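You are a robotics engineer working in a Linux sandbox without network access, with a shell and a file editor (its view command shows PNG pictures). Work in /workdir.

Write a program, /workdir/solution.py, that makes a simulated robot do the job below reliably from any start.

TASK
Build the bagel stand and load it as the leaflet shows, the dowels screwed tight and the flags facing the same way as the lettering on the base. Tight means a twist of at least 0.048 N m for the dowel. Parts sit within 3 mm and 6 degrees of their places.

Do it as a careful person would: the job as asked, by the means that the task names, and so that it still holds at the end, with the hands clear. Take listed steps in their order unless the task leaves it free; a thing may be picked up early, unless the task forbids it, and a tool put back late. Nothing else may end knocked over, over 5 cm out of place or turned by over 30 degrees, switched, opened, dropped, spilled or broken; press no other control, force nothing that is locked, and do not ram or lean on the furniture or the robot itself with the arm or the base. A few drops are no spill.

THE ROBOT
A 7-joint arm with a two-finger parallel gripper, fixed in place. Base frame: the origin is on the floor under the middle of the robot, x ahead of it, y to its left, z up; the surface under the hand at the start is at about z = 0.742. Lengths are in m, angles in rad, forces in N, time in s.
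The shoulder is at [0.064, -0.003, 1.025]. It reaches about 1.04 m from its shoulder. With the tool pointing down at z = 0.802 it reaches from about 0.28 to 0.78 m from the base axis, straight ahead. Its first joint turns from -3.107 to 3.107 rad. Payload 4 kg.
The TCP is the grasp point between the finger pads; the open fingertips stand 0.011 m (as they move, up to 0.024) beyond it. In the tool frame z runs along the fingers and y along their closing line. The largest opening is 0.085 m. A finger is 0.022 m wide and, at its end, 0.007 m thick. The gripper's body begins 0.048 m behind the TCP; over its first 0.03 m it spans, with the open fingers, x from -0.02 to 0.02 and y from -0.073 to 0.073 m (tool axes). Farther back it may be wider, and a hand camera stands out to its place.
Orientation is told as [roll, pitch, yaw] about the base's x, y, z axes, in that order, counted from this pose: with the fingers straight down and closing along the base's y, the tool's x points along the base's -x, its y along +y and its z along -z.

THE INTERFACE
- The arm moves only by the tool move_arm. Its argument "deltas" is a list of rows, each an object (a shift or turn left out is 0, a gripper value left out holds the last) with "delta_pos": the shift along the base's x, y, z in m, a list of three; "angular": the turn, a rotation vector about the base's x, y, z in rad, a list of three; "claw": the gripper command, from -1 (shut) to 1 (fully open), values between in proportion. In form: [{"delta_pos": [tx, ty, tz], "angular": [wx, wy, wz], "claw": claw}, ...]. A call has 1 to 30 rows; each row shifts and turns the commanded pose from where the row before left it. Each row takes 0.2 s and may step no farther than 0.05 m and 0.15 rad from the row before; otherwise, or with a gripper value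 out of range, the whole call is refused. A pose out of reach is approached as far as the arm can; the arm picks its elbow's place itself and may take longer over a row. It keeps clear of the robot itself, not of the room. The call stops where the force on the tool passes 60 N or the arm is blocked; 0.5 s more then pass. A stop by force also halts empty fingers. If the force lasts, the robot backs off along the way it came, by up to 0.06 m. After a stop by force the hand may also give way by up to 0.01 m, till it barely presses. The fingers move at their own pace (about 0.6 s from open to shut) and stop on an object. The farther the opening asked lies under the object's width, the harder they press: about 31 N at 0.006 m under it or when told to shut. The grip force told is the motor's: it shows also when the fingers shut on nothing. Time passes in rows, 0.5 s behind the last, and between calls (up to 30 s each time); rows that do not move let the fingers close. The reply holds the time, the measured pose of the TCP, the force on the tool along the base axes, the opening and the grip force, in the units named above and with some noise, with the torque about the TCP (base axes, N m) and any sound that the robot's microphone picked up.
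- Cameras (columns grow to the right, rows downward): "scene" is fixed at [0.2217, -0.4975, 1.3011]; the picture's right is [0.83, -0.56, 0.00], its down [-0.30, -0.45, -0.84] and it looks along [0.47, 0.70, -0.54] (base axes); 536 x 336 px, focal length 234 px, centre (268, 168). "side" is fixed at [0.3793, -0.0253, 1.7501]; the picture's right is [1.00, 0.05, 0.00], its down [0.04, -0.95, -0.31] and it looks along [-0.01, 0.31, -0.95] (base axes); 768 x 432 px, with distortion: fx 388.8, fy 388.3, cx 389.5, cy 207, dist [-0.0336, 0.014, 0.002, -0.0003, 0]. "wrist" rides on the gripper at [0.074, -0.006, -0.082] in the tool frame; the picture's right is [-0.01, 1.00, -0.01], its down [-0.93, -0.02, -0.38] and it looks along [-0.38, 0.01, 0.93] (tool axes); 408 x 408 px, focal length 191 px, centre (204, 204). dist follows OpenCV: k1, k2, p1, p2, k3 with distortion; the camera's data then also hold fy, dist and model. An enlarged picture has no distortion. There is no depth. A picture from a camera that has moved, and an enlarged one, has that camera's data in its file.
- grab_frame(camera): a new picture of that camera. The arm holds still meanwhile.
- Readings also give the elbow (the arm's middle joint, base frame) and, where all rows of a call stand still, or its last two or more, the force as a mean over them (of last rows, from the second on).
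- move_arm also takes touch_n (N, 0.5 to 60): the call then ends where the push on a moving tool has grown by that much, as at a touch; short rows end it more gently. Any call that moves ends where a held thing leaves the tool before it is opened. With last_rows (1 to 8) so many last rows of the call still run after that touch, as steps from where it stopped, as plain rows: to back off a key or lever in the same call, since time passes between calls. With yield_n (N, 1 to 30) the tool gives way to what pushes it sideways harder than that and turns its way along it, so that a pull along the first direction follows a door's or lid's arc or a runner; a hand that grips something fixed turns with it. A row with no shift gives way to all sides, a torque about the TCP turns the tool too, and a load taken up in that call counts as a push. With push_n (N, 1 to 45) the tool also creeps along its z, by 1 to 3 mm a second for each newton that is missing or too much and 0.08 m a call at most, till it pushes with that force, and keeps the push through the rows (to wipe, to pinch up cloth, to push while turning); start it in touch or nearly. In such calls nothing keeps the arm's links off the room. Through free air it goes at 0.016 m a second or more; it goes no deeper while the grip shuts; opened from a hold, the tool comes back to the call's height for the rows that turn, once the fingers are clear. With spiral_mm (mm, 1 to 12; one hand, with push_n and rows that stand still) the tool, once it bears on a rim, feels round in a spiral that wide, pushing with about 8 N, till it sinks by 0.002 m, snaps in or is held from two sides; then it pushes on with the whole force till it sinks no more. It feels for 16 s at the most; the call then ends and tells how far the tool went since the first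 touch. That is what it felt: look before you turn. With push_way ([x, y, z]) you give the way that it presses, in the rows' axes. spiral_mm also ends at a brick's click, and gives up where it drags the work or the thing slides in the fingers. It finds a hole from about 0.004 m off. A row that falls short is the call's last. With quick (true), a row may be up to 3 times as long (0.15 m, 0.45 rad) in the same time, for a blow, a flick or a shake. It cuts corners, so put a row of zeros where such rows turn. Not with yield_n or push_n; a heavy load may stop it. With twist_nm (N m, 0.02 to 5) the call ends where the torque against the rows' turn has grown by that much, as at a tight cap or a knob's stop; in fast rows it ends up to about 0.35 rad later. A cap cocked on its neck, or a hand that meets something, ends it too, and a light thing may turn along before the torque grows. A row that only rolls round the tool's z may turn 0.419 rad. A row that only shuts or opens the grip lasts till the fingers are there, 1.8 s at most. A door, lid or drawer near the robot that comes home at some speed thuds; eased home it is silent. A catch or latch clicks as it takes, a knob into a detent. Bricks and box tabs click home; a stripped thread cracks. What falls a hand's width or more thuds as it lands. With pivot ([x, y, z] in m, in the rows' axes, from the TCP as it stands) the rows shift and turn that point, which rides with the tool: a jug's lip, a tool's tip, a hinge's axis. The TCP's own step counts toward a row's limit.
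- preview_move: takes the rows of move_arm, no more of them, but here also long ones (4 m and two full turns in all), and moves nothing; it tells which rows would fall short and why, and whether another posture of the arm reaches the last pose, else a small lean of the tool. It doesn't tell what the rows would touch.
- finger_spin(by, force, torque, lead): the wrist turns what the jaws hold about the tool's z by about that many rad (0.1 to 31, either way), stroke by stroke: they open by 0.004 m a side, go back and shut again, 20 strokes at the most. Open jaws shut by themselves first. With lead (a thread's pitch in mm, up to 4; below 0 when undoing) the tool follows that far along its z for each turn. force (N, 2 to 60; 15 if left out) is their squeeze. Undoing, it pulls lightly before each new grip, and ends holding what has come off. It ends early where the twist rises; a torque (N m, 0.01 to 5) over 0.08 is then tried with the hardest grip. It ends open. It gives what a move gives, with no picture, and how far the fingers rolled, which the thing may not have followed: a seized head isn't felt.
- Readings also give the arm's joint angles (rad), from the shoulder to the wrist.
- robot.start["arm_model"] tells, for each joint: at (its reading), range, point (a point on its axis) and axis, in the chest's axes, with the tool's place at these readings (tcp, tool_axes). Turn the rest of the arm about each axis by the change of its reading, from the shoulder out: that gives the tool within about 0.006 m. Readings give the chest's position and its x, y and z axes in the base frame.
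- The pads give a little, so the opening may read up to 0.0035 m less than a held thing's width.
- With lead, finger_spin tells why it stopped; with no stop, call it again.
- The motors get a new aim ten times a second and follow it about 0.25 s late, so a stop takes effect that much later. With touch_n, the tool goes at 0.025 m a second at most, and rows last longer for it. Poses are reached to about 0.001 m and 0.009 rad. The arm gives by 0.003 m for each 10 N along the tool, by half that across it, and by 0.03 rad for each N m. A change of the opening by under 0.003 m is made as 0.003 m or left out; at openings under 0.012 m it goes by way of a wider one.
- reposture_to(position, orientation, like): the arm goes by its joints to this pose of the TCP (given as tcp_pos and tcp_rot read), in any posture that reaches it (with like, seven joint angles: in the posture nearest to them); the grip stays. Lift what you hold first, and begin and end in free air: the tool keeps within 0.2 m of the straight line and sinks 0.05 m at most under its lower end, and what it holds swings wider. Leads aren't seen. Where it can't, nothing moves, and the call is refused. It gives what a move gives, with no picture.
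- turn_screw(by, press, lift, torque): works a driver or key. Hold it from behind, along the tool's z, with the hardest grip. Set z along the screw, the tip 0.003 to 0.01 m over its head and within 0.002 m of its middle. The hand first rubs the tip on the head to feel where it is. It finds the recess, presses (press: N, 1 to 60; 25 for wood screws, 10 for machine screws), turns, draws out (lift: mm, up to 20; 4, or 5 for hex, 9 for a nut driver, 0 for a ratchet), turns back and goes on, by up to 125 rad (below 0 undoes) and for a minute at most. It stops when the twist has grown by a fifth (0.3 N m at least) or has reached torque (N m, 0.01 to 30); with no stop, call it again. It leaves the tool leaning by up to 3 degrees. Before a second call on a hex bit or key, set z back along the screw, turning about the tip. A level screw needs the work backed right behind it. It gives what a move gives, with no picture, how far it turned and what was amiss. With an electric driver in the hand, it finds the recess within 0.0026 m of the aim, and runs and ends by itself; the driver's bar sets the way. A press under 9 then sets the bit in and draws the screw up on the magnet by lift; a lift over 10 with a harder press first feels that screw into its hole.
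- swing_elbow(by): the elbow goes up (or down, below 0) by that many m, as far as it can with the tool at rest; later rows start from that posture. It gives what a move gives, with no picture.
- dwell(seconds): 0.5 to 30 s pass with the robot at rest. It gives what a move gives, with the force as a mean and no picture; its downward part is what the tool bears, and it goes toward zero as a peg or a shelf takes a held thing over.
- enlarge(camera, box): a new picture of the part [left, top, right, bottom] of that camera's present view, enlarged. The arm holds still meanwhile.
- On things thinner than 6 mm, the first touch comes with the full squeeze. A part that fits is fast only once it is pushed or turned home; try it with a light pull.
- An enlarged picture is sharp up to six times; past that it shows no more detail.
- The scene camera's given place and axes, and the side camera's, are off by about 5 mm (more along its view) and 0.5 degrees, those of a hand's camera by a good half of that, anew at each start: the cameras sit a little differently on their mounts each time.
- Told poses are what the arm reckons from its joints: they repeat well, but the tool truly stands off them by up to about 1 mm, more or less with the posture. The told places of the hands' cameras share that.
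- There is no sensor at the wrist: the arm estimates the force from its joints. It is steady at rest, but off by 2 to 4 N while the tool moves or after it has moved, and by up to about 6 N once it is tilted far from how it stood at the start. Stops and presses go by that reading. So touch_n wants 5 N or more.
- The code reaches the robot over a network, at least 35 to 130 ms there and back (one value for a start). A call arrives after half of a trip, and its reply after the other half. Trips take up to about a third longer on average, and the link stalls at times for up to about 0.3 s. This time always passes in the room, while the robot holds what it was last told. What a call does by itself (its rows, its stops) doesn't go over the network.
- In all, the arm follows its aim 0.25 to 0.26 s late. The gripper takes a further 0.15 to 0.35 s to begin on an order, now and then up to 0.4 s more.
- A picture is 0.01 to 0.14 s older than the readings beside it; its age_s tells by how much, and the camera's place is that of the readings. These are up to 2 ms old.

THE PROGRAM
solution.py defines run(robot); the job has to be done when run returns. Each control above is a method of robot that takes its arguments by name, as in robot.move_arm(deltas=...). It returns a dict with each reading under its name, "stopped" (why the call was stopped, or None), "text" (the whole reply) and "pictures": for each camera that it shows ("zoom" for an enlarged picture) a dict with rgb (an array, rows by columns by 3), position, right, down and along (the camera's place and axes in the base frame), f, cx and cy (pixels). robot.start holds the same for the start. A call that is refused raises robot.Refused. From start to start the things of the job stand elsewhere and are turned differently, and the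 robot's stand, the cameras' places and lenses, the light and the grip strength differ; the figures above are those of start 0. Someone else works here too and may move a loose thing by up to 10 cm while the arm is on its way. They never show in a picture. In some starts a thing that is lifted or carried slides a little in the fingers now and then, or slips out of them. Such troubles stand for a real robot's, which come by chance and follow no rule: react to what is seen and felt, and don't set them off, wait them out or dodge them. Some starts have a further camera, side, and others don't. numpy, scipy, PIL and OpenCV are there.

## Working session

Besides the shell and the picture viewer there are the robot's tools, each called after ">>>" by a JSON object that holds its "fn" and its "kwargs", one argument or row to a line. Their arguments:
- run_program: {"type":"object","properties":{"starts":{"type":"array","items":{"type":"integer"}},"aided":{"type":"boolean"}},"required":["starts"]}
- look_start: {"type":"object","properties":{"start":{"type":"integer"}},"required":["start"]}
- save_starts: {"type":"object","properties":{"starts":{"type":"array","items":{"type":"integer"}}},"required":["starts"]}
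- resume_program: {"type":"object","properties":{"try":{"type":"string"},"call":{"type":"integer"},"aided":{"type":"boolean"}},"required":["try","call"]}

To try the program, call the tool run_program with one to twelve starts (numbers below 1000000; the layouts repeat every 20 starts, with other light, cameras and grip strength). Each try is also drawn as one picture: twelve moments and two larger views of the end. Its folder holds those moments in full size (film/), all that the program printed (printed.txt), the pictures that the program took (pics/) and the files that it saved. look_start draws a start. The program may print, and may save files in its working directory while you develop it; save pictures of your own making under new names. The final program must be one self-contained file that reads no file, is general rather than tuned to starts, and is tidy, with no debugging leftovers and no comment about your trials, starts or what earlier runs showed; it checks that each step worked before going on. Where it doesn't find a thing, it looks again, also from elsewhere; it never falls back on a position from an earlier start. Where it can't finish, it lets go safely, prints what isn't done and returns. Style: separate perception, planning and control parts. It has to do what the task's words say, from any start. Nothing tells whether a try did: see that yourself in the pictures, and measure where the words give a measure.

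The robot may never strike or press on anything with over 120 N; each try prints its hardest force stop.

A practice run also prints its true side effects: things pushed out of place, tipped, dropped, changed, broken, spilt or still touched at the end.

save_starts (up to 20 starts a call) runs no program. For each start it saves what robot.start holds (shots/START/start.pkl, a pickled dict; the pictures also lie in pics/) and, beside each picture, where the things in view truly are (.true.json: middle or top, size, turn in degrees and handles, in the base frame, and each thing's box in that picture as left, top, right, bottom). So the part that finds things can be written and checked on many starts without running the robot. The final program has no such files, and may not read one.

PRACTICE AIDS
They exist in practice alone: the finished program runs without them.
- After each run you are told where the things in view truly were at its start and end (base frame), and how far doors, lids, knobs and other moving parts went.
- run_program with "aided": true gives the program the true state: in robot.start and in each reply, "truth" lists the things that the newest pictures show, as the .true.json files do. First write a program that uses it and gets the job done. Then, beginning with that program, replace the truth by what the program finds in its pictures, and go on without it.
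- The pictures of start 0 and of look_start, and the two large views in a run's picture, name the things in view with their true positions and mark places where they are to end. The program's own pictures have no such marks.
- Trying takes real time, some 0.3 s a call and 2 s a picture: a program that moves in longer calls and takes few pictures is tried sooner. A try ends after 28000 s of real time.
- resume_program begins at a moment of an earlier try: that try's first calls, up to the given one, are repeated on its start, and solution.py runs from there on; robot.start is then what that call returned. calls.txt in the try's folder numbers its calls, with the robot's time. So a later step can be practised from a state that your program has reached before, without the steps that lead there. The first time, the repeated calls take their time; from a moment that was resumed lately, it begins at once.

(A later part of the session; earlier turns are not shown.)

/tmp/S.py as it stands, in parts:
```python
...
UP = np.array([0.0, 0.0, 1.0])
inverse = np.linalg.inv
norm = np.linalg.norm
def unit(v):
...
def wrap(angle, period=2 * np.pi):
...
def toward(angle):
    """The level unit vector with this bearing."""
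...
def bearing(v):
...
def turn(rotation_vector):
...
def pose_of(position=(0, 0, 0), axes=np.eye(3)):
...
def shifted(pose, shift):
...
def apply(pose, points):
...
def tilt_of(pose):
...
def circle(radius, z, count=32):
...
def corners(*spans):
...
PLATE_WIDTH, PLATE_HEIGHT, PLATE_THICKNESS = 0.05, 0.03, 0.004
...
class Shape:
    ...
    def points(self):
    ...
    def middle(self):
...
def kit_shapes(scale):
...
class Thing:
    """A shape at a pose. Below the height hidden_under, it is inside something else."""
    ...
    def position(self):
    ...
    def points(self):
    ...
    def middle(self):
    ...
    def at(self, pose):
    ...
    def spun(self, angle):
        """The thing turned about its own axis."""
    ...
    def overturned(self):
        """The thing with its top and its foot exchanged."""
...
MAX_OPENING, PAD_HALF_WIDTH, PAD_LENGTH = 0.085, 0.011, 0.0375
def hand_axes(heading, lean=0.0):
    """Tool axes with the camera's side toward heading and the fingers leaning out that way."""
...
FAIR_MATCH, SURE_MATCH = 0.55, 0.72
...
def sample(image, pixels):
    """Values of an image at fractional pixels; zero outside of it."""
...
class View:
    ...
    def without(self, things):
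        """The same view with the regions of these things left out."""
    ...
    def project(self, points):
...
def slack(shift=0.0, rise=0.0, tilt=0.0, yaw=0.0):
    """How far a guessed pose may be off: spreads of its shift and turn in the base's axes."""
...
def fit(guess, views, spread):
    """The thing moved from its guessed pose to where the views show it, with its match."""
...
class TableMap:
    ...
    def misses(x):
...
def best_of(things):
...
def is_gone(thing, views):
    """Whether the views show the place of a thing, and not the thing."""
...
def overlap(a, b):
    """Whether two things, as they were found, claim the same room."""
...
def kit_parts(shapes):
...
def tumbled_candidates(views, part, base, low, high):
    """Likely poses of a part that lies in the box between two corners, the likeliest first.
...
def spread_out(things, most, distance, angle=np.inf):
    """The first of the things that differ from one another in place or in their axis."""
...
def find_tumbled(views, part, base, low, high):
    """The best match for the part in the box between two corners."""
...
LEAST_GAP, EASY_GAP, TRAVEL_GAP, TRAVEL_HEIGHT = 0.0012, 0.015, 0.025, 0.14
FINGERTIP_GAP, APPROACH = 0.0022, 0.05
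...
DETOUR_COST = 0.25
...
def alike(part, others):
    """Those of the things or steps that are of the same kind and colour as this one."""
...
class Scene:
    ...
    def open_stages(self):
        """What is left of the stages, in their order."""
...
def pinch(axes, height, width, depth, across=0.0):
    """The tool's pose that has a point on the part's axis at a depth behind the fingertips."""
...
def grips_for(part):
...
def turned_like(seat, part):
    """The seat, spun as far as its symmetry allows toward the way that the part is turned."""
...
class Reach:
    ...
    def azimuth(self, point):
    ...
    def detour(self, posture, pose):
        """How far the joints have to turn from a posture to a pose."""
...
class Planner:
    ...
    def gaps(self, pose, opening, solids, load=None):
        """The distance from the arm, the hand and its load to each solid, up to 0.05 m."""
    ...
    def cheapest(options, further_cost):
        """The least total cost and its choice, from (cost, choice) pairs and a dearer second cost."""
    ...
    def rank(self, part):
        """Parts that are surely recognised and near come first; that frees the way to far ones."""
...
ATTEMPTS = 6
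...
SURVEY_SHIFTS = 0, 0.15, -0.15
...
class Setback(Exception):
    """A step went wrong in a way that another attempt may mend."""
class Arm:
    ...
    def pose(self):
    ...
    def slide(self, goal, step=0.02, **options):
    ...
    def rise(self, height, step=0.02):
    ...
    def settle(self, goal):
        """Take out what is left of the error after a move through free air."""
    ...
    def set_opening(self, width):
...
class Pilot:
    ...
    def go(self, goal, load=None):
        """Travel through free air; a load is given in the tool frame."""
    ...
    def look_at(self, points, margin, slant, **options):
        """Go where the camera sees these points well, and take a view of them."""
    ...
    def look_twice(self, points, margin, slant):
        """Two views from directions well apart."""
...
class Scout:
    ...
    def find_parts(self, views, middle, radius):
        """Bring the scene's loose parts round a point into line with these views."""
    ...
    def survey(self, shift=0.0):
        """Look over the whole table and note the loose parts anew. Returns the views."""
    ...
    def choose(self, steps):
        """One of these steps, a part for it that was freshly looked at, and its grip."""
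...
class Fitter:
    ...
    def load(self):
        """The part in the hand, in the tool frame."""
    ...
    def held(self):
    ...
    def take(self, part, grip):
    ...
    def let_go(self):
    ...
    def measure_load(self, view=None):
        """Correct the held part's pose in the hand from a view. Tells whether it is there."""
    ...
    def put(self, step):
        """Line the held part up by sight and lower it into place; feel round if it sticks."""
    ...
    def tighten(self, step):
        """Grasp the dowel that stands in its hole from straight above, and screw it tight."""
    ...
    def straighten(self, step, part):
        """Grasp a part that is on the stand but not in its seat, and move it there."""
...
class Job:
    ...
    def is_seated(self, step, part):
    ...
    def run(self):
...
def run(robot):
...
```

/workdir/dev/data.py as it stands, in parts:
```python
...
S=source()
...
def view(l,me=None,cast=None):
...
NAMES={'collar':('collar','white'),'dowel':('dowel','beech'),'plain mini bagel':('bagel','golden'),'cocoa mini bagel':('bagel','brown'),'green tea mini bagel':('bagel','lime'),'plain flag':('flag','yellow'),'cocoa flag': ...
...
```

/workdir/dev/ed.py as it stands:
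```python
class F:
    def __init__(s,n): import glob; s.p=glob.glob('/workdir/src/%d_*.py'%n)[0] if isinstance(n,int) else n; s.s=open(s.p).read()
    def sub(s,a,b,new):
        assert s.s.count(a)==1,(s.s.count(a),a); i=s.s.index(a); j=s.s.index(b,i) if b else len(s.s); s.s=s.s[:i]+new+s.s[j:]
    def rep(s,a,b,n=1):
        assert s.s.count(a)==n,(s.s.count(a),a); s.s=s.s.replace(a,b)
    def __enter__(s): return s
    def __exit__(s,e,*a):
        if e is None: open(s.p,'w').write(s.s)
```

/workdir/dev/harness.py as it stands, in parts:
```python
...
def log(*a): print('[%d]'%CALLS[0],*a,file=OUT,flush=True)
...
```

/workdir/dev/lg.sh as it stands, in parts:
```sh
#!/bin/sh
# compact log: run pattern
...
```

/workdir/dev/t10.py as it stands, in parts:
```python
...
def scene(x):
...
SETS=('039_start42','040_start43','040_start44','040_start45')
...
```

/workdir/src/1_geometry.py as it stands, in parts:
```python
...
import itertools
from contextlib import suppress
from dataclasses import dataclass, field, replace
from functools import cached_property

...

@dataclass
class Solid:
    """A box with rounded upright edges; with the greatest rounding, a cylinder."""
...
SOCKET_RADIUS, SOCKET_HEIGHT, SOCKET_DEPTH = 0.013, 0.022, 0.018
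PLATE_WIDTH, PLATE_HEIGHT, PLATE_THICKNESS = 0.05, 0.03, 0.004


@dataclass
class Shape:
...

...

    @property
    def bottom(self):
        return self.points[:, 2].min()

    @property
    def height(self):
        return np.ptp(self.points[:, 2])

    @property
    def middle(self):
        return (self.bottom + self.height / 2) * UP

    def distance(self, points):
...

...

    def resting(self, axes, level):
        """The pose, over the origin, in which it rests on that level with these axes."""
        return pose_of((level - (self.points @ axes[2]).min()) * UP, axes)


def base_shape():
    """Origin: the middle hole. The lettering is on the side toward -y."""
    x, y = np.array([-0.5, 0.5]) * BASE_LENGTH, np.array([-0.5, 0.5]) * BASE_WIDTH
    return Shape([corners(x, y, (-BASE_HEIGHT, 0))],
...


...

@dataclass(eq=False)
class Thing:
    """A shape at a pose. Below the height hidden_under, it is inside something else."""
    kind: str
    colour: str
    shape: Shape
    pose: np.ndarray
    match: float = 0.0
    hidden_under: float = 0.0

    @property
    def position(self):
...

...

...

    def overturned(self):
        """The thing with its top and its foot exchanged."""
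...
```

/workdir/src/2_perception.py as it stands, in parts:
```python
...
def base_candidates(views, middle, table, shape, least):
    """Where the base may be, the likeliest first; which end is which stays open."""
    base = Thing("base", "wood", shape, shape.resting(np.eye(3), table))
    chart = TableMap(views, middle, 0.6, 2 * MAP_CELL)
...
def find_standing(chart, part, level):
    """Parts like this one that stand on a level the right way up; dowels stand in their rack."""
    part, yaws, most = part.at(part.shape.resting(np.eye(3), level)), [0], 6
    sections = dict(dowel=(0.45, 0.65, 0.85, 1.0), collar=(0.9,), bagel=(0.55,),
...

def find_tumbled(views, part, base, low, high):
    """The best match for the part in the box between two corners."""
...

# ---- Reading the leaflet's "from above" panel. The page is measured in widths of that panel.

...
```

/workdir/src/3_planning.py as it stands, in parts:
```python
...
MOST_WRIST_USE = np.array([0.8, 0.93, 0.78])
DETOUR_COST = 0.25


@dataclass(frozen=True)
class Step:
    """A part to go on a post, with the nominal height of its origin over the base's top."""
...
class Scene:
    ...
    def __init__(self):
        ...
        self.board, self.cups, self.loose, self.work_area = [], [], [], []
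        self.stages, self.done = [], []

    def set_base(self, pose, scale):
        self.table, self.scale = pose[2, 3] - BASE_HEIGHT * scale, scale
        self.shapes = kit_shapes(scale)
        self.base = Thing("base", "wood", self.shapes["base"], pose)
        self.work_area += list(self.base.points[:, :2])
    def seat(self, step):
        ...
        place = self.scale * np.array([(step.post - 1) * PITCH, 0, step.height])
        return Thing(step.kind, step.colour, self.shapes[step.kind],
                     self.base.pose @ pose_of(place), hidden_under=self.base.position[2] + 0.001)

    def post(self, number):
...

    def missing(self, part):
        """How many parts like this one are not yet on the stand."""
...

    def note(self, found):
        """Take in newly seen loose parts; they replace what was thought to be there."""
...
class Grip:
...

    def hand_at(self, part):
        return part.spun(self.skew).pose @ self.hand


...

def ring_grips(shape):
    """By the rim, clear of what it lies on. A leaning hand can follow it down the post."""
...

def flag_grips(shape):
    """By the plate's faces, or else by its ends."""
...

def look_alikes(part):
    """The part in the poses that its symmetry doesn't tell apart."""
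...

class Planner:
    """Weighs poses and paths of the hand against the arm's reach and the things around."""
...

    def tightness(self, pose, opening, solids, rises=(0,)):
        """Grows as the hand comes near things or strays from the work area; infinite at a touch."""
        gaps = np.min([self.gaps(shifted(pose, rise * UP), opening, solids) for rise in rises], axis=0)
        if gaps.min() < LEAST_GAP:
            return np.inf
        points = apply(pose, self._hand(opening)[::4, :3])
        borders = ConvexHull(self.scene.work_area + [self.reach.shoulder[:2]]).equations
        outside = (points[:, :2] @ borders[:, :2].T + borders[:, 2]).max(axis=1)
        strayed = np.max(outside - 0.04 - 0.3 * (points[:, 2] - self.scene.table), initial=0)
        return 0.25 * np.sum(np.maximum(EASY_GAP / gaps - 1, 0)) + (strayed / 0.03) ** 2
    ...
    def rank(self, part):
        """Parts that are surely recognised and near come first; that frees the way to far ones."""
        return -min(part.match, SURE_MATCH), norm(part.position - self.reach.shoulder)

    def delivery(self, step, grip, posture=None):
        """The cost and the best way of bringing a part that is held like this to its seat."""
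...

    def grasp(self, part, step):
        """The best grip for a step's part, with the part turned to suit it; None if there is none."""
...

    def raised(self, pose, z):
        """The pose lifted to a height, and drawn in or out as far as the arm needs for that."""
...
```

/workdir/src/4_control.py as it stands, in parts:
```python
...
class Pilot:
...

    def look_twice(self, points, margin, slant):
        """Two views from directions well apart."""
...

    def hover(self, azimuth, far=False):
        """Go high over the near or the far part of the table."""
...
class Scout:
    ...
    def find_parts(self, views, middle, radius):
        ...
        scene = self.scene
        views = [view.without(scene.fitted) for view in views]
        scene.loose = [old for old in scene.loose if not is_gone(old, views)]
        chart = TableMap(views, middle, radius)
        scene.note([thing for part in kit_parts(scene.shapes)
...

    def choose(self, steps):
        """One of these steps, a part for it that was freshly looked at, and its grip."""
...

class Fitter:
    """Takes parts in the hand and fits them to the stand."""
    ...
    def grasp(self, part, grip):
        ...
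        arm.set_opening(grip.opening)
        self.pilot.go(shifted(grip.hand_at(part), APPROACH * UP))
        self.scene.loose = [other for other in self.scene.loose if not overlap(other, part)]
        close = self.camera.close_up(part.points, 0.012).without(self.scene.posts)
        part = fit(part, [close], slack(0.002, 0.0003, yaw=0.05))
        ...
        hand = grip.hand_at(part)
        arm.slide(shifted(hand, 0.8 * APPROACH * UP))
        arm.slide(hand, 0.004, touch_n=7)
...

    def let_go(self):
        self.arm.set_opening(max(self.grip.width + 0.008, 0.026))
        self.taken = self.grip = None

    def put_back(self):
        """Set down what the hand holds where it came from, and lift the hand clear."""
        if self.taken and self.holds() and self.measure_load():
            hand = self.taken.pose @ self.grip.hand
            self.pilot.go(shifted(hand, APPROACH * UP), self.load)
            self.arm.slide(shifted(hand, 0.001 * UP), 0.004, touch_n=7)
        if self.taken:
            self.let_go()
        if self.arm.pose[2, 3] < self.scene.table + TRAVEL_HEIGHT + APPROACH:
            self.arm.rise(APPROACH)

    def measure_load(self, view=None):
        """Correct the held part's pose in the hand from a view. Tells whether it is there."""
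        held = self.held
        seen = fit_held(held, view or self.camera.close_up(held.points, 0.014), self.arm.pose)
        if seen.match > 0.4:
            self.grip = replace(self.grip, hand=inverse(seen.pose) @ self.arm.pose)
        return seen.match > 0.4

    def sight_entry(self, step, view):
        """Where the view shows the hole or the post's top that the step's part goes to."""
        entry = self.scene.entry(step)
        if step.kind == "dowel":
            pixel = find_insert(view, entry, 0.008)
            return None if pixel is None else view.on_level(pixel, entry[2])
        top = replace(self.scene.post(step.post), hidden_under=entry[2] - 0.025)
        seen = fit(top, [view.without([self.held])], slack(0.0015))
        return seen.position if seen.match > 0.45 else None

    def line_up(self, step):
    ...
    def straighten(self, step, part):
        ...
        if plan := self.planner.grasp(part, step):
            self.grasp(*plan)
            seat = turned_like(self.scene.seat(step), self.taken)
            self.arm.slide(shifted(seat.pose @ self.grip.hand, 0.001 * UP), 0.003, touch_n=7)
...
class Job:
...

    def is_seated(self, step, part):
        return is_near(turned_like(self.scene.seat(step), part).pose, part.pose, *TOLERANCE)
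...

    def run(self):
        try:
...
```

```bash
cd /workdir && cat dev/t10.py dev/t11.py dev/t12.py dev/t13.py; for s in 46 47 48 49; do dev/lg.sh 041_start$s 'LOOSE' 420 | sed "s/np.float64//g; s/[()']//g"; done; dev/lg.sh 041_start49 'entry' 60 | grep -v fit | tr '\n' ' '; dev/lg.sh 041_start48 '^\[18[5-9]\]' 150
```

```text
import sys,time; sys.path.insert(0,'/workdir/dev')
from data import *
np.set_printoptions(precision=3,suppress=True,linewidth=200)
def scene(x):
    sc=S.Scene(); sc.set_base(x['pose'],x['scale']); sc.loose=[S.Thing(k,c,sc.shapes[k],p,m,h) for k,c,p,m,h in x.get('loose',[])]; return sc
SETS=('039_start42','040_start43','040_start44','040_start45')
if __name__=='__main__':
  g=[]
  for r in SETS:
    L,x,s=load(r); sc=scene(x)
    for t,idx in x['sets']:
        k,c=NAMES[t['name']]; v=view(L[idx[1]])
        m=S.stray_mask(v,c,sc.base)
        im=np.clip(v.rgb*255,0,255).astype(np.uint8)[:,:,::-1].copy(); im[m>0.5]=im[m>0.5]*0.5+np.array([127,0,127])
        im=cv2.resize(im,(170,170),interpolation=cv2.INTER_AREA); cv2.putText(im,'%d %s'%(s,c),(2,12),0,0.4,(255,0,0),1); g.append(im)
  sheet(g,8)
from t10 import *
g=[]
for r in SETS:
    L,x,s=load(r); sc=scene(x)
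    for t,idx in x['sets']:
        k,c=NAMES[t['name']]
        if len(sys.argv)>1 and k not in sys.argv[1:]: continue
        vs=[view(L[i]) for i in idx]; m=np.array(t['centre']); t0=time.time()
        part=S.Thing(k,c,sc.shapes[k],np.eye(4)); h=0.08 if k=='dowel' else 0.04
        b=S.find_tumbled(vs,part,sc.base,[m[0]-h,m[1]-h,sc.table],[m[0]+h,m[1]+h,sc.table+0.11])
        print(s,c,k,'tilt',t['tilt'],'| fit',((b.middle-m)*1e3).round(),round(np.degrees(S.tilt_of(b.pose))),'%.2f'%b.match,np.round([S.match_of(b,[v]) for v in vs],2),'%.1f'%(time.time()-t0))
        g.append(crop(vs[0],[b],165,'%d %s %.2f'%(s,c,b.match)))
sheet(g,8)
from t10 import *
out=[]
for r in SETS[int(sys.argv[1])::2]+(('038_start42',) if sys.argv[1]=='0' else ()):
    L,x,s=load(r); sc=scene(x); vs=[view(L[i]) for i in x['survey']]
    tr=[t for t in x['truth'] if not any(np.linalg.norm(l.middle-t['centre'])<0.008 for l in sc.loose)]
    for k,c in sorted({NAMES[t['name']] for t in tr}):
        if c in('green','red'): continue
        part=S.Thing(k,c,sc.shapes[k],np.eye(4)); t0=time.time(); res=[]
        for a in(-0.3,-0.1,0.1,0.3):
            for b in(-0.3,-0.1,0.1,0.3):
                m=sc.base.position+[a,b,0]
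                res.append(S.find_tumbled([v.without(sc.loose) for v in vs],part,sc.base,[m[0]-.1,m[1]-.1,sc.table],[m[0]+.1,m[1]+.1,sc.table+0.09]))
        res=S.spread_out(sorted(res,key=lambda t:-t.match),4,0.03); T=[np.array(t['centre']) for t in tr if NAMES[t['name']]==(k,c)]
        for q in res:
            if q.match>0.7 and min(np.linalg.norm(q.middle-t) for t in T)>0.02:
                sh=[S.share_seen(v.without(sc.loose),q) for v in vs]
                out.append(crop(vs[int(np.argmax(sh))],[q],150,'%d %s %.2f n%.1f'%(s,c[:3],q.match,sum(sh)),1.6))
pickle.dump(out,open('/tmp/o%s.pkl'%sys.argv[1],'wb'))
from t10 import *
g=[]
def polar(b,v):
    if S.apply(np.linalg.inv(b.pose),v.eye)[2]<0: b=b.overturned()
    k=b.shape.height/S.BAGEL_HEIGHT
    P=np.array([S.circle(r*k,b.shape.height/2,72) for r in np.arange(0.008,0.026,0.00025)])
    im=S.sample(v.rgb,v.project(S.apply(b.pose,P))); im=im/im.mean()*0.45
    return cv2.resize(np.clip(im*255,0,255).astype(np.uint8)[:,:,::-1],(144,144))
for r in SETS:
    L,x,s=load(r); sc=scene(x)
    for t,idx in x['sets']:
        k,c=NAMES[t['name']]
        if k!='bagel': continue
        vs=[view(L[i]) for i in idx]; m=np.array(t['centre']); part=S.Thing(k,c,sc.shapes[k],np.eye(4)); h=0.02
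        b=S.find_tumbled(vs,part,sc.base,[m[0]-h,m[1]-h,sc.table],[m[0]+h,m[1]+h,sc.table+0.11])
        for v in vs:
            im=polar(b,v); cv2.putText(im,'%d %d'%(s,t['tilt']),(2,12),0,0.4,(255,255,255),1); g.append(im)
sheet(g,8)
[38] LOOSE [beech, 1.0, lime, 0.99, brown, 0.98, red, 0.96, lime, 0.94, green, 0.93, beech, 0.93, white, 0.92, brown, 0.91, white, 0.89, yellow, 0.88, white, 0.88, lime, 0.87, beech, 0.86, golden, 0.84, golden, 0.83, golden, 0.75]
[501] LOOSE [brown, 0.99, red, 0.96, green, 0.93, yellow, 0.91, golden, 0.84, lime, 0.82, golden, 0.82]
[34] LOOSE [lime, 1.0, lime, 0.99, golden, 0.98, red, 0.98, brown, 0.97, green, 0.97, white, 0.95, beech, 0.95, white, 0.94, white, 0.94, golden, 0.93, brown, 0.93, golden, 0.93, yellow, 0.92, lime, 0.92, beech, 0.79, beech, 0.72]
[445] LOOSE [lime, 1.0, golden, 1.0, brown, 0.98, green, 0.97, red, 0.97, golden, 0.93, yellow, 0.93]
[34] LOOSE [brown, 1.0, lime, 1.0, beech, 1.0, beech, 1.0, green, 0.98, red, 0.98, white, 0.97, white, 0.96, lime, 0.95, brown, 0.95, beech, 0.95, lime, 0.92, yellow, 0.87, white, 0.87, golden, 0.73, golden, 0.71, golden, 0.63]
[208] LOOSE [brown, 1.0, lime, 1.0, green, 0.98, red, 0.98, white, 0.96, white, 0.96, brown, 0.95, lime, 0.95, lime, 0.92, white, 0.9, yellow, 0.88, golden, 0.77, golden, 0.77, golden, 0.73]
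[34] LOOSE [brown, 1.0, lime, 1.0, lime, 1.0, brown, 0.99, beech, 0.98, lime, 0.97, golden, 0.96, red, 0.93, golden, 0.91, beech, 0.91, white, 0.9, green, 0.88, beech, 0.87, yellow, 0.87, white, 0.86, white, 0.82, golden, 0.8]
[58] entry [0.2 -0.4 0.] [99] entry [-0.9 -0.8 0.] [136] entry [-0.5 -0.9 0.] [174] entry [-1.2 -2.3 0.] [206] entry [-1.6 -0.8 0.] [240] entry [-0.2 -1.3 0.] [281] entry [-1.8 -0.1 0.] [330] entry [-2.2 -1.3 0.] [372] entry [-1.6 -0.8 0.] [407] entry [-1. -1.2 0.] [441] entry [-2. -1.4 0.] [490] entry [-1.9 -0.9 0.] [526] entry [-1.2 -1.1 0.] [557] entry [-2.3 -1.5 0.] [585] entry [-1.3 -1. 0.] [610] entry [-1.8 -1.7 0.] [636] entry [-2.3 -1.4 0.] [185] grasp 2 t729 [0.3923 0.1828 0.9676] F [-1.5 1.1 0.3] op 0.0668 0.3N 
[186] reposture_to grasp 0 {'position': [0.47857506923601456, 0.39359914668981943, 1.046316768870236], 'orientation': [-0.6509803901346853, 0.72584313
[187] reposture_to grasp 0 {'position': [0.36233290047678446, 0.23994419969523947, 0.9442621654537726], 'orientation': [0.00022705287072755098, 0.6499
[188] grasp 6 t740 [0.3624 0.2393 0.8185] F [-3.4 0.1 2.5] op 0.0668 0.2N 
[189] pic 56 grasp
[189] fit grasp collar white m 0.08 d [1.9 -3.3 -0.] rot [0. 0. -0.3] [0.3685 0.2342 0.7523]
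[189] NOTE SETBACK grasp the part is no longer where it was
```

```bash
cd /workdir && cat > dev/t14.py <<'EOF'
from t10 import *
def step(b,v):
    if S.apply(np.linalg.inv(b.pose),v.eye)[2]<0: b=b.overturned()
    k=b.shape.height/S.BAGEL_HEIGHT
    P=np.array([S.circle(r*k,b.shape.height/2,72) for r in np.arange(0.015,0.0241,0.0005)])
    im=np.log(S.sample(v.rgb,v.project(S.apply(b.pose,P))).mean(axis=2)+0.02)
    d=im[:-3]-im[3:]
    return np.median(d[4:-4].max(0)), np.median((2*d[4:-4]-d[:-8]-d[8:]).max(0))/2, np.median(im[2:6].mean(0)-im[-7:-3].mean(0))
for r in SETS:
    L,x,s=load(r); sc=scene(x)
    for t,idx in x['sets']:
        k,c=NAMES[t['name']]
        if k!='bagel': continue
        vs=[view(L[i]) for i in idx]; m=np.array(t['centre']); part=S.Thing(k,c,sc.shapes[k],np.eye(4)); h=0.02
        b=S.find_tumbled(vs,part,sc.base,[m[0]-h,m[1]-h,sc.table],[m[0]+h,m[1]+h,sc.table+0.11])
        print(s,c,t['tilt'],'%.2f'%b.match,np.array([step(b,v) for v in vs]).T.round(2).tolist())
for r in ['041_start%d'%i for i in (46,47,48,49)]+['034_start41']:
    L,x,s=load(r); sh=S.kit_shapes(x['scale']); o={}
    for f in x['fits']:
        if f['kind']=='bagel' and f['tag'] in('grasp','inspect') and f['match']>0.6:
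            for i in f['views']: o.setdefault(f['colour'],[]).append(step(S.Thing('bagel',f['colour'],sh['bagel'],f['pose']),view(L[i])))
    for c in o: print(s,c,np.median(o[c],0).round(2),np.max(o[c],0).round(2))
EOF
cd dev && python3 t14.py
```

```text
42 lime 141 1.00 [[0.44999998807907104, 0.4399999976158142, 0.46000000834465027, 0.5299999713897705], [0.47999998927116394, 0.5099999904632568, 0.550000011920929, 0.5699999928474426], [0.3799999952316284, 0.2800000011920929, 0.3400000035762787, 0.41999998688697815]]
43 brown 40 1.00 [[-0.0, 0.10000000149011612, 0.019999999552965164, 0.009999999776482582], [0.09000000357627869, 0.1599999964237213, 0.09000000357627869, 0.07000000029802322], [-0.1599999964237213, -0.2199999988079071, -0.17000000178813934, -0.12999999523162842]]
44 golden 15 1.00 [[0.009999999776482582, 0.019999999552965164, 0.009999999776482582, 0.009999999776482582], [0.05000000074505806, 0.05000000074505806, 0.05999999865889549, 0.05000000074505806], [-0.10000000149011612, -0.11999999731779099, -0.11999999731779099, -0.11999999731779099]]
44 lime 0 1.00 [[-0.0, 0.03999999910593033, 0.07000000029802322, 0.0], [0.05000000074505806, 0.07999999821186066, 0.10000000149011612, 0.05000000074505806], [-0.10000000149011612, -0.07000000029802322, -0.029999999329447746, -0.10999999940395355]]
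45 golden 0 1.00 [[0.0, 0.05000000074505806, -0.0, -0.0], [0.05000000074505806, 0.05999999865889549, 0.05000000074505806, 0.05000000074505806], [-0.09000000357627869, -0.03999999910593033, -0.11999999731779099, -0.11999999731779099]]
45 brown 152 1.00 [[0.4099999964237213, 0.4000000059604645, 0.46000000834465027, 0.5199999809265137], [0.5, 0.38999998569488525, 0.47999998927116394, 0.550000011920929], [0.3400000035762787, 0.4699999988079071, 0.46000000834465027, 0.47999998927116394]]
45 lime 0 1.00 [[0.05000000074505806, 0.03999999910593033, 0.0, 0.009999999776482582], [0.07000000029802322, 0.07000000029802322, 0.07000000029802322, 0.05999999865889549], [-0.05000000074505806, -0.019999999552965164, -0.12999999523162842, -0.10999999940395355]]
46 lime [-0.    0.07 -0.16] [ 0.06  0.1  -0.03]
46 golden [-0.01  0.06 -0.15] [ 0.01  0.07 -0.13]
46 brown [ 0.01  0.1  -0.32] [ 0.04  0.13 -0.15]
47 brown [ 0.01  0.08 -0.21] [0.13 0.15 0.01]
47 lime [-0.01  0.06 -0.18] [ 0.02  0.07 -0.13]
47 golden [-0.02  0.04 -0.21] [ 0.    0.05 -0.08]
48 golden [-0.02  0.04 -0.19] [ 0.02  0.05 -0.04]
48 brown [ 0.01  0.08 -0.21] [ 0.07  0.09 -0.09]
48 lime [-0.01  0.06 -0.18] [ 0.06  0.09 -0.04]
49 lime [ 0.02  0.07 -0.14] [0.11 0.11 0.  ]
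49 golden [-0.01  0.05 -0.17] [ 0.02  0.06 -0.1 ]
49 brown [ 0.03  0.12 -0.13] [0.18 0.17 0.12]
41 brown [ 0.04  0.12 -0.17] [0.26 0.23 0.02]
41 golden [-0.02  0.06 -0.2 ] [ 0.07  0.09 -0.01]
41 lime [-0.01  0.07 -0.21] [0.09 0.12 0.02]
```

```bash
cd /workdir && mkdir -p old && cp -r src old/src_ctx4 && cat > /tmp/e1.py <<'EOF'
import sys; sys.path.insert(0,'/workdir/dev')
from ed import F
with F(1) as f:
    f.rep('from contextlib import suppress','from contextlib import contextmanager, suppress')
    f.sub('''
    def resting(self, axes, level):''','''

def base_shape''','')
    f.rep('''PLATE_WIDTH, PLATE_HEIGHT, PLATE_THICKNESS = 0.05, 0.03, 0.004
''','''PLATE_WIDTH, PLATE_HEIGHT, PLATE_THICKNESS = 0.05, 0.03, 0.004
FALLEN_TILT = dict(dowel=np.pi / 2, collar=np.pi, bagel=np.pi, flag=1.92)
''')
    f.rep('''    """A shape at a pose. Below the height hidden_under, it is inside something else."""
''','''    """A shape at a pose. Below the height hidden_under, it is inside something else.

    A stray is a part that has left its first place, and so may lie any way up.
    """
''')
    f.rep('''    hidden_under: float = 0.0
''','''    hidden_under: float = 0.0
    stray: bool = False
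''')
    f.rep('''    def overturned(self):''','''    def resting(self, spot, axes=np.eye(3)):
        """The thing with these axes, its middle over a spot and its lowest point level with it."""
        place = spot - axes @ self.shape.middle
        return self.at(pose_of([*place[:2], spot[2] - (self.shape.points @ axes[2]).min()], axes))

    def overturned(self):''')
with F(2) as f:
    f.rep('''Thing("base", "wood", shape, shape.resting(np.eye(3), table))''','''Thing("base", "wood", shape, np.eye(4)).resting(table * UP)''')
    f.rep('part.at(part.shape.resting(np.eye(3), level)), [0], 6','part.resting(level * UP), [0], 6')
    f.sub('def find_tumbled(','# ---- Reading the leaflet','''def find_tumbled(views, part, base, known, spot, reach):
    """The best match for a part within reach of a spot, other than the things that are known."""
    table, open_views = base.points[:, 2].min(), [view.without(known) for view in views]
    box = np.append(spot[:2] - reach, table), np.append(spot[:2] + reach, table + 0.16)
    guesses = spread_out(tumbled_candidates(open_views, part, base, *box), 5, 0.015, 0.4)
    found = [(fit_lying_dowel if part.kind == "dowel" else fit_tumbled)(guess, views)
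             for guess in guesses]
    return best_of([replace(part, match=0.0)] + [
        thing for thing in found if not any(overlap(thing, other) for other in known)])


def underside_score(bagel, view):
    """Over 0 where the side that is taken for a bagel's top shows the underside's pale patch."""
    facing = unit(view.eye - bagel.position) @ bagel.pose[:3, 2]
    radius, _, top = bagel.shape.solids[0].half
    circles = [apply(bagel.pose, circle(k * radius, np.sign(facing) * top)) for k in (0.57, 0.74)]
    inner, outer = sample(view.rgb, view.project(np.array(circles))).mean(axis=2) + 0.02
    return facing ** 3 * (np.median(np.log(inner / outer)) - 0.13)


def right_way_round(part, views):
    """The part with its top at the true end, which the outline of a round part leaves open."""
    if part.kind == "flag":
        return part
    if part.kind == "bagel":
        reversed_ends = sum(underside_score(part, view) for view in views) > 0
    else:
        reversed_ends = tilt_of(part.pose) > dict(collar=np.pi / 2, dowel=2.9)[part.kind]
    part = part.overturned() if reversed_ends else part
    return part.spun(bearing(part.pose[2]) - np.pi / 2)


def levelled(part, levels):
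    """The part exactly as it can rest on one of the levels, where it is seen nearly so."""
    hinge = unit(np.cross(UP, part.pose[:3, 2]))
    for tilt, level in itertools.product((0, FALLEN_TILT[part.kind]), levels):
        rest = part.resting(np.append(part.middle[:2], level),
                            turn((tilt - tilt_of(part.pose)) * hinge) @ part.pose[:3, :3])
        if np.abs(rest.points - part.points).max() < 0.0035:
            return rest
    return part


''')
with F(3) as f:
    f.rep('''        self.stages, self.done = [], []
''','''        self.stages, self.done = [], []
        self.post_shifts, self.last_release = np.zeros((3, 3)), None
''')
    f.rep('''        self.shapes = kit_shapes(scale)
''','''        self.shapes, self.post_shifts = kit_shapes(scale), np.zeros((3, 3))
''')
    f.rep('''        return Thing(step.kind, step.colour, self.shapes[step.kind],
                     self.base.pose @ pose_of(place), hidden_under=self.base.position[2] + 0.001)
''','''        pose = shifted(self.base.pose @ pose_of(place), self.post_shifts[step.post])
        return Thing(step.kind, step.colour, self.shapes[step.kind], pose,
                     hidden_under=self.base.position[2] + 0.001)
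''')
    f.rep('''    def missing(self, part):''','''    @contextmanager
    def assuming(self, thing):
        """Have the hand keep clear of one more thing for a while."""
        self.loose.append(thing)
        try:
            yield
        finally:
            self.loose.remove(thing)

    def forget(self, part):
        self.loose = [other for other in self.loose if not overlap(other, part)]

    def missing(self, part):''')
    f.rep('''    def note(self, found):''','''    @property
    def unaccounted(self):
        """One part of each sort of which some are neither on the stand nor known to lie about."""
        return [part for part in kit_parts(self.shapes)
                if len(alike(part, self.loose)) < self.missing(part)]

    def note(self, found):''')
    f.rep('''    def hand_at(self, part):
        return part.spun(self.skew).pose @ self.hand
''','''    @property
    def lean(self):
        return np.arctan2(self.hand[2, 0], -self.hand[2, 2])

    def hand_at(self, part):
        return part.spun(self.skew).pose @ self.hand


def backed_off(hand, share=1.0):
    """The hand on its way down to a pose, which is as steep as the pads can slide past a part."""
    return shifted(hand, share * APPROACH * unit(UP - hand[2, 1] * hand[:3, 1]))
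''')
    f.sub('def ring_grips(','def flag_grips','''def low_pinch(heading, lean, width, room):
    """The tool's pose that has the origin between the pads, which reach only so far under it."""
    sine, cosine = np.sin(abs(lean)), np.cos(lean)
    across = (room / (sine + cosine) - PAD_HALF_WIDTH) * min(1, abs(lean) / 0.5)
    depth = (room - (across + PAD_HALF_WIDTH) * sine) / cosine
    return pinch(hand_axes(heading, lean), 0, width, depth, np.sign(lean) * across)


def fallen_pinch(tilt, height, lean, width, room):
    """A low pinch at a height on the axis of a part that lies tilted back toward the hand."""
    return pose_of(height * UP, turn([-tilt, 0, 0])) @ low_pinch(np.pi / 2, lean, width, room)


def wide_and_narrow(hand, width, penalty):
    return Grip(hand, width, width + 0.014, penalty), Grip(hand, width, width + 0.008, penalty + 0.7)


def ring_grips(shape):
    """By the rim, clear of what it lies on. A leaning hand can follow it down the post."""
    width, room = 2 * shape.solids[0].half[0], shape.height / 2 - FINGERTIP_GAP
    for lean, penalty in ((0.65, 0), (0.8, 1.0), (0.3, 0.1), (0.0, 0.1)):
        yield from wide_and_narrow(low_pinch(0, lean, width, room), width, penalty)


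def dowel_grips(shape):
    """Near the top, as it stands or as it lies. With little lean the camera sees the stud."""
    width = 2 * shape.solids[0].half[0]
    for lean, penalty in ((0.25, 0), (0.0, 0.3), (0.42, 0.8), (0.6, 2.0), (0.8, 3.0)):
        yield Grip(pinch(hand_axes(0, lean), -0.016, width, 0.016), width, 0.032, penalty)
    for height, lean in itertools.product((-0.018, -0.045), (0.95, 0.75)):
        hand = fallen_pinch(np.pi / 2, height, lean, width, width / 2 - 0.0015)
        yield from wide_and_narrow(hand, width, 8 - 30 * height - lean)


''')
    f.rep('''def look_alikes(part):''','''def fallen_grips(part):
    """Across a part that is on its side or upside down, only to set it down in a better way."""
    width, tilt = 2 * part.shape.solids[0].half[0], FALLEN_TILT[part.kind]
    if part.kind == "dowel":
        holds = [(tilt, -depth, width, width / 2 - 0.0015) for depth in np.linspace(0.015, 0.115, 5)]
    elif part.kind == "flag":
        holds = [(tilt, -0.016, width, 0.0085), (tilt, 0.004, 2 * part.shape.solids[1].half[0], 0.008)]
    else:
        holds = [(np.pi / 2, 0, width, 0.015), (tilt, 0, width, part.shape.height / 2 - FINGERTIP_GAP)]
    for (tilt, height, width, room), way, lean in itertools.product(
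            holds, (1, -1), (-0.75, -0.4, 0, 0.4, 0.75, 0.95)):
        yield from wide_and_narrow(fallen_pinch(way * tilt, height, lean, width, room), width, 0)


def look_alikes(part):''')
    f.rep('''        borders = ConvexHull(self.scene.work_area + [self.reach.shoulder[:2]]).equations
        outside = (points[:, :2] @ borders[:, :2].T + borders[:, 2]).max(axis=1)
''','''        outside = distance_outside(self.scene.work_area + [self.reach.shoulder[:2]], points)
''')
    f.rep('''class Planner:''','''def distance_outside(area, points):
    """How far points lie outside the convex hull of an area's points, as seen from above."""
    borders = ConvexHull(area).equations
    return (points[:, :2] @ borders[:, :2].T + borders[:, 2]).max(axis=1)


class Planner:''')
    f.rep('def tightness(self, pose, opening, solids, rises=(0,)):','def tightness(self, pose, opening, solids, approach=(0,)):')
    f.rep('''        gaps = np.min([self.gaps(shifted(pose, rise * UP), opening, solids) for rise in rises], axis=0)
''','''        gaps = np.min([self.gaps(backed_off(pose, share), opening, solids) for share in approach],
                      axis=0)
''')
    f.sub('''        """Parts that are surely recognised''','    def delivery','''        """Strays come first, then sure and near parts; that frees the way to far ones."""
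        distance = norm(part.position - self.reach.shoulder)
        return not part.stray, -min(part.match, SURE_MATCH), distance

''')
    f.sub('    def grasp(self, part, step):','    def raised','''    def best_grip(self, part, grips, onward_cost):
        """The part, turned to suit the best of the grips, and that grip; None if none will do."""
        solids, options = self.scene.solids(but=part), []
        for turned, grip in itertools.product(look_alikes(part), grips):
            hand = grip.hand_at(turned)
            if hand[2, 2] < -0.5 and abs(hand[2, 1]) < 0.6:
                strain = max(self.reach.strain(hand), self.reach.strain(backed_off(hand)))
                options.append((grip.penalty + strain + 3 * abs(hand[2, 1]), (turned, grip)))

        def further_cost(option):
            turned, grip = option
            cost = self.tightness(grip.hand_at(turned), grip.opening, solids, (0, 0.5, 1))
            return cost + onward_cost(turned, grip) if cost < np.inf else cost

        return self.cheapest(options, further_cost)[1]

    def grasp(self, part, step):
        """The best way to take a part so that it can be fitted in a step."""
        delivery_with = cache(lambda grip: self.delivery(step, grip))

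        def onward_cost(turned, grip):
            cost, delivery = delivery_with(grip)
            if delivery:
                posture = self.reach.posture(grip.hand_at(turned))
                cost += DETOUR_COST * self.reach.detour(posture, delivery.waiting)
            return cost

        return self.best_grip(part, grips_for(part), onward_cost)

    def regrasp(self, part):
        """The best way to take a part so that it can be set down where it is easier to get at."""
        cost_with = cache(lambda grip: self.resting_place(part, grip)[0])
        return self.best_grip(part, [*grips_for(part), *fallen_grips(part)],
                              lambda _, grip: cost_with(grip))

    def free_spots(self, solids, count=4):
        """Points of the table, within the work area and easy reach, that are far from things."""
        ahead = self.reach.azimuth(self.scene.base.position)
        spots = np.array([self.reach.spot(ahead + offset, radius, self.scene.table)
                          for offset in np.linspace(-0.9, 0.9, 37)
                          for radius in np.arange(0.4, 0.7, 0.02)])
        room = np.min([0.03 - distance_outside(self.scene.work_area, spots)]
                      + [solid.distance(spots) for solid in solids], axis=0)
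        for _ in range(count):
            best = spots[np.argmax(room)]
            room[norm(spots - best, axis=1) < 0.08] = -1
            yield best

    def resting_place(self, part, grip):
        """The cost and the best way of setting down a part that is held like this.

        It is left so that it settles upright, or else lying with its top toward the robot.
        """
        table, *others = self.scene.solids(but=part)
        tilts, options = [*SETTLING_TILTS[part.kind], FALLEN_TILT[part.kind]], []
        for spot, tilt, way in itertools.product(self.free_spots(others), tilts, (1, -1)):
            outward, lean = self.reach.azimuth(spot), wrap(grip.lean + way * tilt)
            for roll in np.linspace(-np.pi, np.pi, 17) if abs(lean) < 1 else ():
                placed = part.resting(spot, hand_axes(outward + roll, lean) @ grip.hand[:3, :3].T)
                facing = placed.pose[:3, 2] @ toward(outward) * (tilt == FALLEN_TILT[part.kind])
                hand = placed.pose @ grip.hand
                strain = max(self.reach.strain(hand), self.reach.strain(backed_off(hand)))
                options.append((6 * tilt + 2 * facing + strain, placed))

        def tightness(placed):
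            axis = np.linspace(*apply(placed.pose, np.outer([0, 2], part.shape.middle)), 12)
            room = min(solid.distance(np.vstack([placed.points, axis])).min() for solid in others)
            return 0.04 / max(room - 0.008, 1e-9) + self.tightness(
                placed.pose @ grip.hand, grip.width + 0.014, [table, *others], (0, 0.5, 1))

        return self.cheapest(options, tightness)

''')
    f.rep('''@dataclass
class Grip:''','''@dataclass(eq=False)
class Grip:''')
    f.rep('''DETOUR_COST = 0.25
''','''DETOUR_COST = 0.25
# Tilts from which a part that is let go on the table comes upright or, at worst, stands on edge.
SETTLING_TILTS = dict(dowel=(), collar=(0, 0.3, 0.6, 0.9), flag=(0, 0.1, 0.2, 0.3, 0.4),
                      bagel=(0, 0.3, 0.6, 0.9, 1.2, 1.35, 1.45, 1.6))
''')
with F(1) as f: f.rep('from functools import cached_property','from functools import cache, cached_property')
with F(4) as f:
    f.sub('    def look_twice(','    def hover','''    def look_around(self, points, margin, slant, count=2, **options):
        """Views of these points from directions well apart."""
        views = []

        def side_cost(side):
            used = np.array([bearing(view.eye - points.mean(axis=0)) for view in views])
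            return 3 * np.sum(np.abs(np.abs(wrap(side - used)) - (1.7 if count == 2 else 2.0)))

        for _ in range(count):
            views.append(self.look_at(points, margin, slant, side_cost=side_cost, **options))
        return views

''')
    f.s=f.s.replace('look_twice','look_around')
    f.sub('    def choose(self, steps):','class Fitter:','''    def find_stray(self, views, part, spot, reach):
        scene = self.scene
        return find_tumbled(views, part, scene.base, scene.fitted + scene.loose, spot, reach)

    def examine(self, guess):
        """Look at a stray from three sides, and note how it lies if it is there."""
        scene = self.scene
        scene.forget(guess)
        with scene.assuming(guess):
            views = self.pilot.look_around(guess.points, 0.04, 0.55, 3)
        seen = self.find_stray(views, guess, guess.middle, 0.025 + np.ptp(guess.points, axis=0).max() / 2)
        seen = levelled(right_way_round(seen, views), (scene.table, scene.base.position[2]))
        scene.note([replace(seen, stray=True)])

    def search(self, spot):
        """Look round a spot for the parts that aren't accounted for, however they lie."""
        scene, spot = self.scene, np.append(spot[:2], self.scene.table)
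        views = self.pilot.look_around(spot[None], 0.2, 0.45, 3, distance=0.42)
        for part in scene.unaccounted:
            guesses = sorted((self.find_stray(views, part, spot + shift, 0.1)
                              for shift in corners((-0.1, 0.1), (-0.1, 0.1), (0,))),
                             key=lambda guess: -guess.match)
            for guess in spread_out(guesses, 2, 0.03):
                if guess.match > 0.4 and alike(part, scene.unaccounted):
                    self.examine(guess)

    def take_stock(self, shift):
        """See where the parts are now, and search for those that the survey misses."""
        scene, before = self.scene, self.scene.loose
        self.survey(shift)
        for part in [part for part in scene.loose if not part.hidden_under]:
            if not any(overlap(part, old) and not old.stray for old in before):
                self.examine(part)
        spots = [] if scene.last_release is None else [scene.last_release]
        spots += [old.middle for old in before if not any(overlap(old, new) for new in scene.loose)]
        spots += [self.reach.spot(self.ahead + shift + offset, radius, 0)
                  for offset, radius in SEARCH_SPOTS]
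        for spot in spots:
            if scene.unaccounted:
                with suppress(Setback):
                    self.search(spot)

    def revisit(self, known):
        """Look closely at where a part was last seen."""
        if known.stray:
            self.examine(known)
            return
        if known.kind == "dowel":
            views = self.pilot.look_around(known.points, 0.05, 0.6)
        else:
            views = [self.pilot.look_at(known.points, 0.1, 0.25, distance=0.33)]
        self.scene.forget(known)
        self.find_parts(views, known.middle, 0.16)

    def parts_for(self, steps):
        """Pairs of one of these steps and a part for it, each freshly looked at in its turn."""
        scene = self.scene
        needed = {part: step for step in reversed(steps) for part in alike(step, scene.loose)}
        for known, step in sorted(needed.items(), key=lambda pair: self.planner.rank(pair[0])):
            self.revisit(known)
            for part in alike(step, scene.loose):
                if norm(part.middle - known.middle) < (0.06 if part.stray else 0.02):
                    scene.work_area.append(part.position[:2])
                    yield step, part

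    def inspect(self, step):
        """The step's part as two views show it on the stand, or None if it isn't there.

        Its post is located anew in the same views, so that the camera's errors cancel.
        """
        seat, post = self.scene.seat(step), self.scene.post(step.post)
        with self.scene.assuming(seat):
            views = self.pilot.look_around(seat.points, 0.025, 0.6)
        seen = fit(seat, [view.without([post] if seat.shape.bore else []) for view in views],
                   slack(0.002, 0.002, 0.03, 0.1 * (step.kind == "flag")))
        if seen.match < FAIR_MATCH:
            return None
        if seat.shape.bore:
            post = replace(post, hidden_under=seen.points[:, 2].max())
        found = fit(post, [view.without([seen] if step.kind == "flag" else []) for view in views],
                    slack(0.001))
        if found.match > FAIR_MATCH:
            self.scene.post_shifts[step.post] += found.position - post.position
        return seen


''')
    f.rep('''        views = [view.without(scene.fitted) for view in views]
        scene.loose = [old for old in scene.loose if not is_gone(old, views)]
''','''        strays = [part for part in scene.loose if part.stray]
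        views = [view.without(scene.fitted + strays) for view in views]
        scene.loose = [old for old in scene.loose if not is_gone(old, views)]
''')
    f.rep('''        self.pilot.go(shifted(grip.hand_at(part), APPROACH * UP))
        self.scene.loose = [other for other in self.scene.loose if not overlap(other, part)]
''','''        self.pilot.go(backed_off(grip.hand_at(part)))
        self.scene.forget(part)
        self.scene.last_handled = part.middle
''')
    f.rep('arm.slide(shifted(hand, 0.8 * APPROACH * UP))','arm.slide(backed_off(hand, 0.8))')
    f.sub('    def let_go(self):','    def measure_load','''    def let_go(self):
        self.scene.last_handled = self.held.middle
        self.arm.set_opening(max(np.ptp(self.load.points[:, 1]) + 0.008, 0.026))
        self.taken = self.grip = None

    def set_down(self, placed):
        """Leave the held part in a pose on the table, and draw the fingers back from it."""
        arm, hand = self.arm, placed.pose @ self.grip.hand
        self.pilot.go(shifted(hand, APPROACH * UP), self.load)
        arm.slide(shifted(hand, 0.0005 * UP), 0.004, touch_n=7)
        self.let_go()
        self.scene.loose.append(placed)
        arm.slide(shifted(arm.pose, -APPROACH * hand[:3, 2]), 0.01)

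    def put_back(self):
        """Set down what the hand holds where it came from, and lift the hand clear."""
        if self.taken and self.holds() and self.measure_load():
            self.set_down(self.taken)
        if self.taken:
            self.let_go()
        if self.arm.pose[2, 3] < self.scene.table + TRAVEL_HEIGHT + APPROACH:
            self.arm.rise(APPROACH)

    def rearrange(self, part):
        """Bring a part into the open and as upright as it gets. Tells whether there was a way."""
        plan = self.planner.regrasp(part)
        if plan:
            self.take(*plan)
            _, placed = self.planner.resting_place(self.taken, self.grip)
            self.set_down(replace(placed or self.taken, stray=True, hidden_under=0.0))
        return bool(plan)

''')
    f.sub('''            self.grasp(*plan)
            seat = turned_like''','''            self.let_go()
            self.arm.rise(APPROACH)


class Job''','''            correction = turned_like(self.scene.seat(step), part).pose @ inverse(part.pose)
            self.grasp(*plan)
            hand = shifted(correction @ self.taken.pose @ self.grip.hand, 0.001 * UP)
            if self.arm.slide(hand, 0.003, touch_n=7):
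                self.arm.settle(hand)
''')
    f.sub('    def is_seated(self, step, part):','    def run(self):','''    def fetch(self, steps):
        """Take a part for one of the steps, and tell which. An awkward one is rearranged first."""
        for _ in range(ATTEMPTS):
            awkward = []
            for step, part in self.scout.parts_for(steps):
                if plan := self.pilot.planner.grasp(part, step):
                    self.fitter.take(*plan)
                    return step
                if not part.stray:
                    awkward.append(part)
                elif self.fitter.rearrange(part):
                    break
            else:
                if not any(map(self.fitter.rearrange, awkward)):
                    break
        raise Setback("no part for the next step is found within the hand's reach")

    def finish(self, step):
        """Tighten the step's part if it is a dowel, check it, and set it right where it is off."""
        if step.kind == "dowel":
            self.fitter.tighten(step)
        part = self.scout.inspect(step)
        for enough in () if step.kind == "dowel" else (0.65, 0.75, 0.9):
            if part and self.scene.misfit(step, part) > enough:
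                self.fitter.straighten(step, part)
                part = self.scout.inspect(step)
        if part is None or self.scene.misfit(step, part) > 1 + MEASURING_DOUBT:
            raise Setback(f"the {step} isn't in its place")
        self.scene.done.append(step)
        self.under_way = None

    def advance(self, attempt):
        """Get one more step done. After a setback, first see how things stand."""
        if attempt:
            before = self.scene.loose
            self.scout.survey(SURVEY_SHIFTS[(attempt - 1) % len(SURVEY_SHIFTS)])
            if self.under_way and not self.scout.inspect(self.under_way):
                self.under_way = None
            self.scout.round_up(before, self.under_way)
        if not self.under_way:
            self.under_way = self.fetch(self.scene.open_stages[0])
            self.fitter.put(self.under_way)
        self.finish(self.under_way)

''')
    f.s=f.s.replace('last_release','last_handled')
with F(3) as f:
    f.s=f.s.replace('last_release','last_handled')
EOF
python3 /tmp/e1.py
```

```text
(no output)
```

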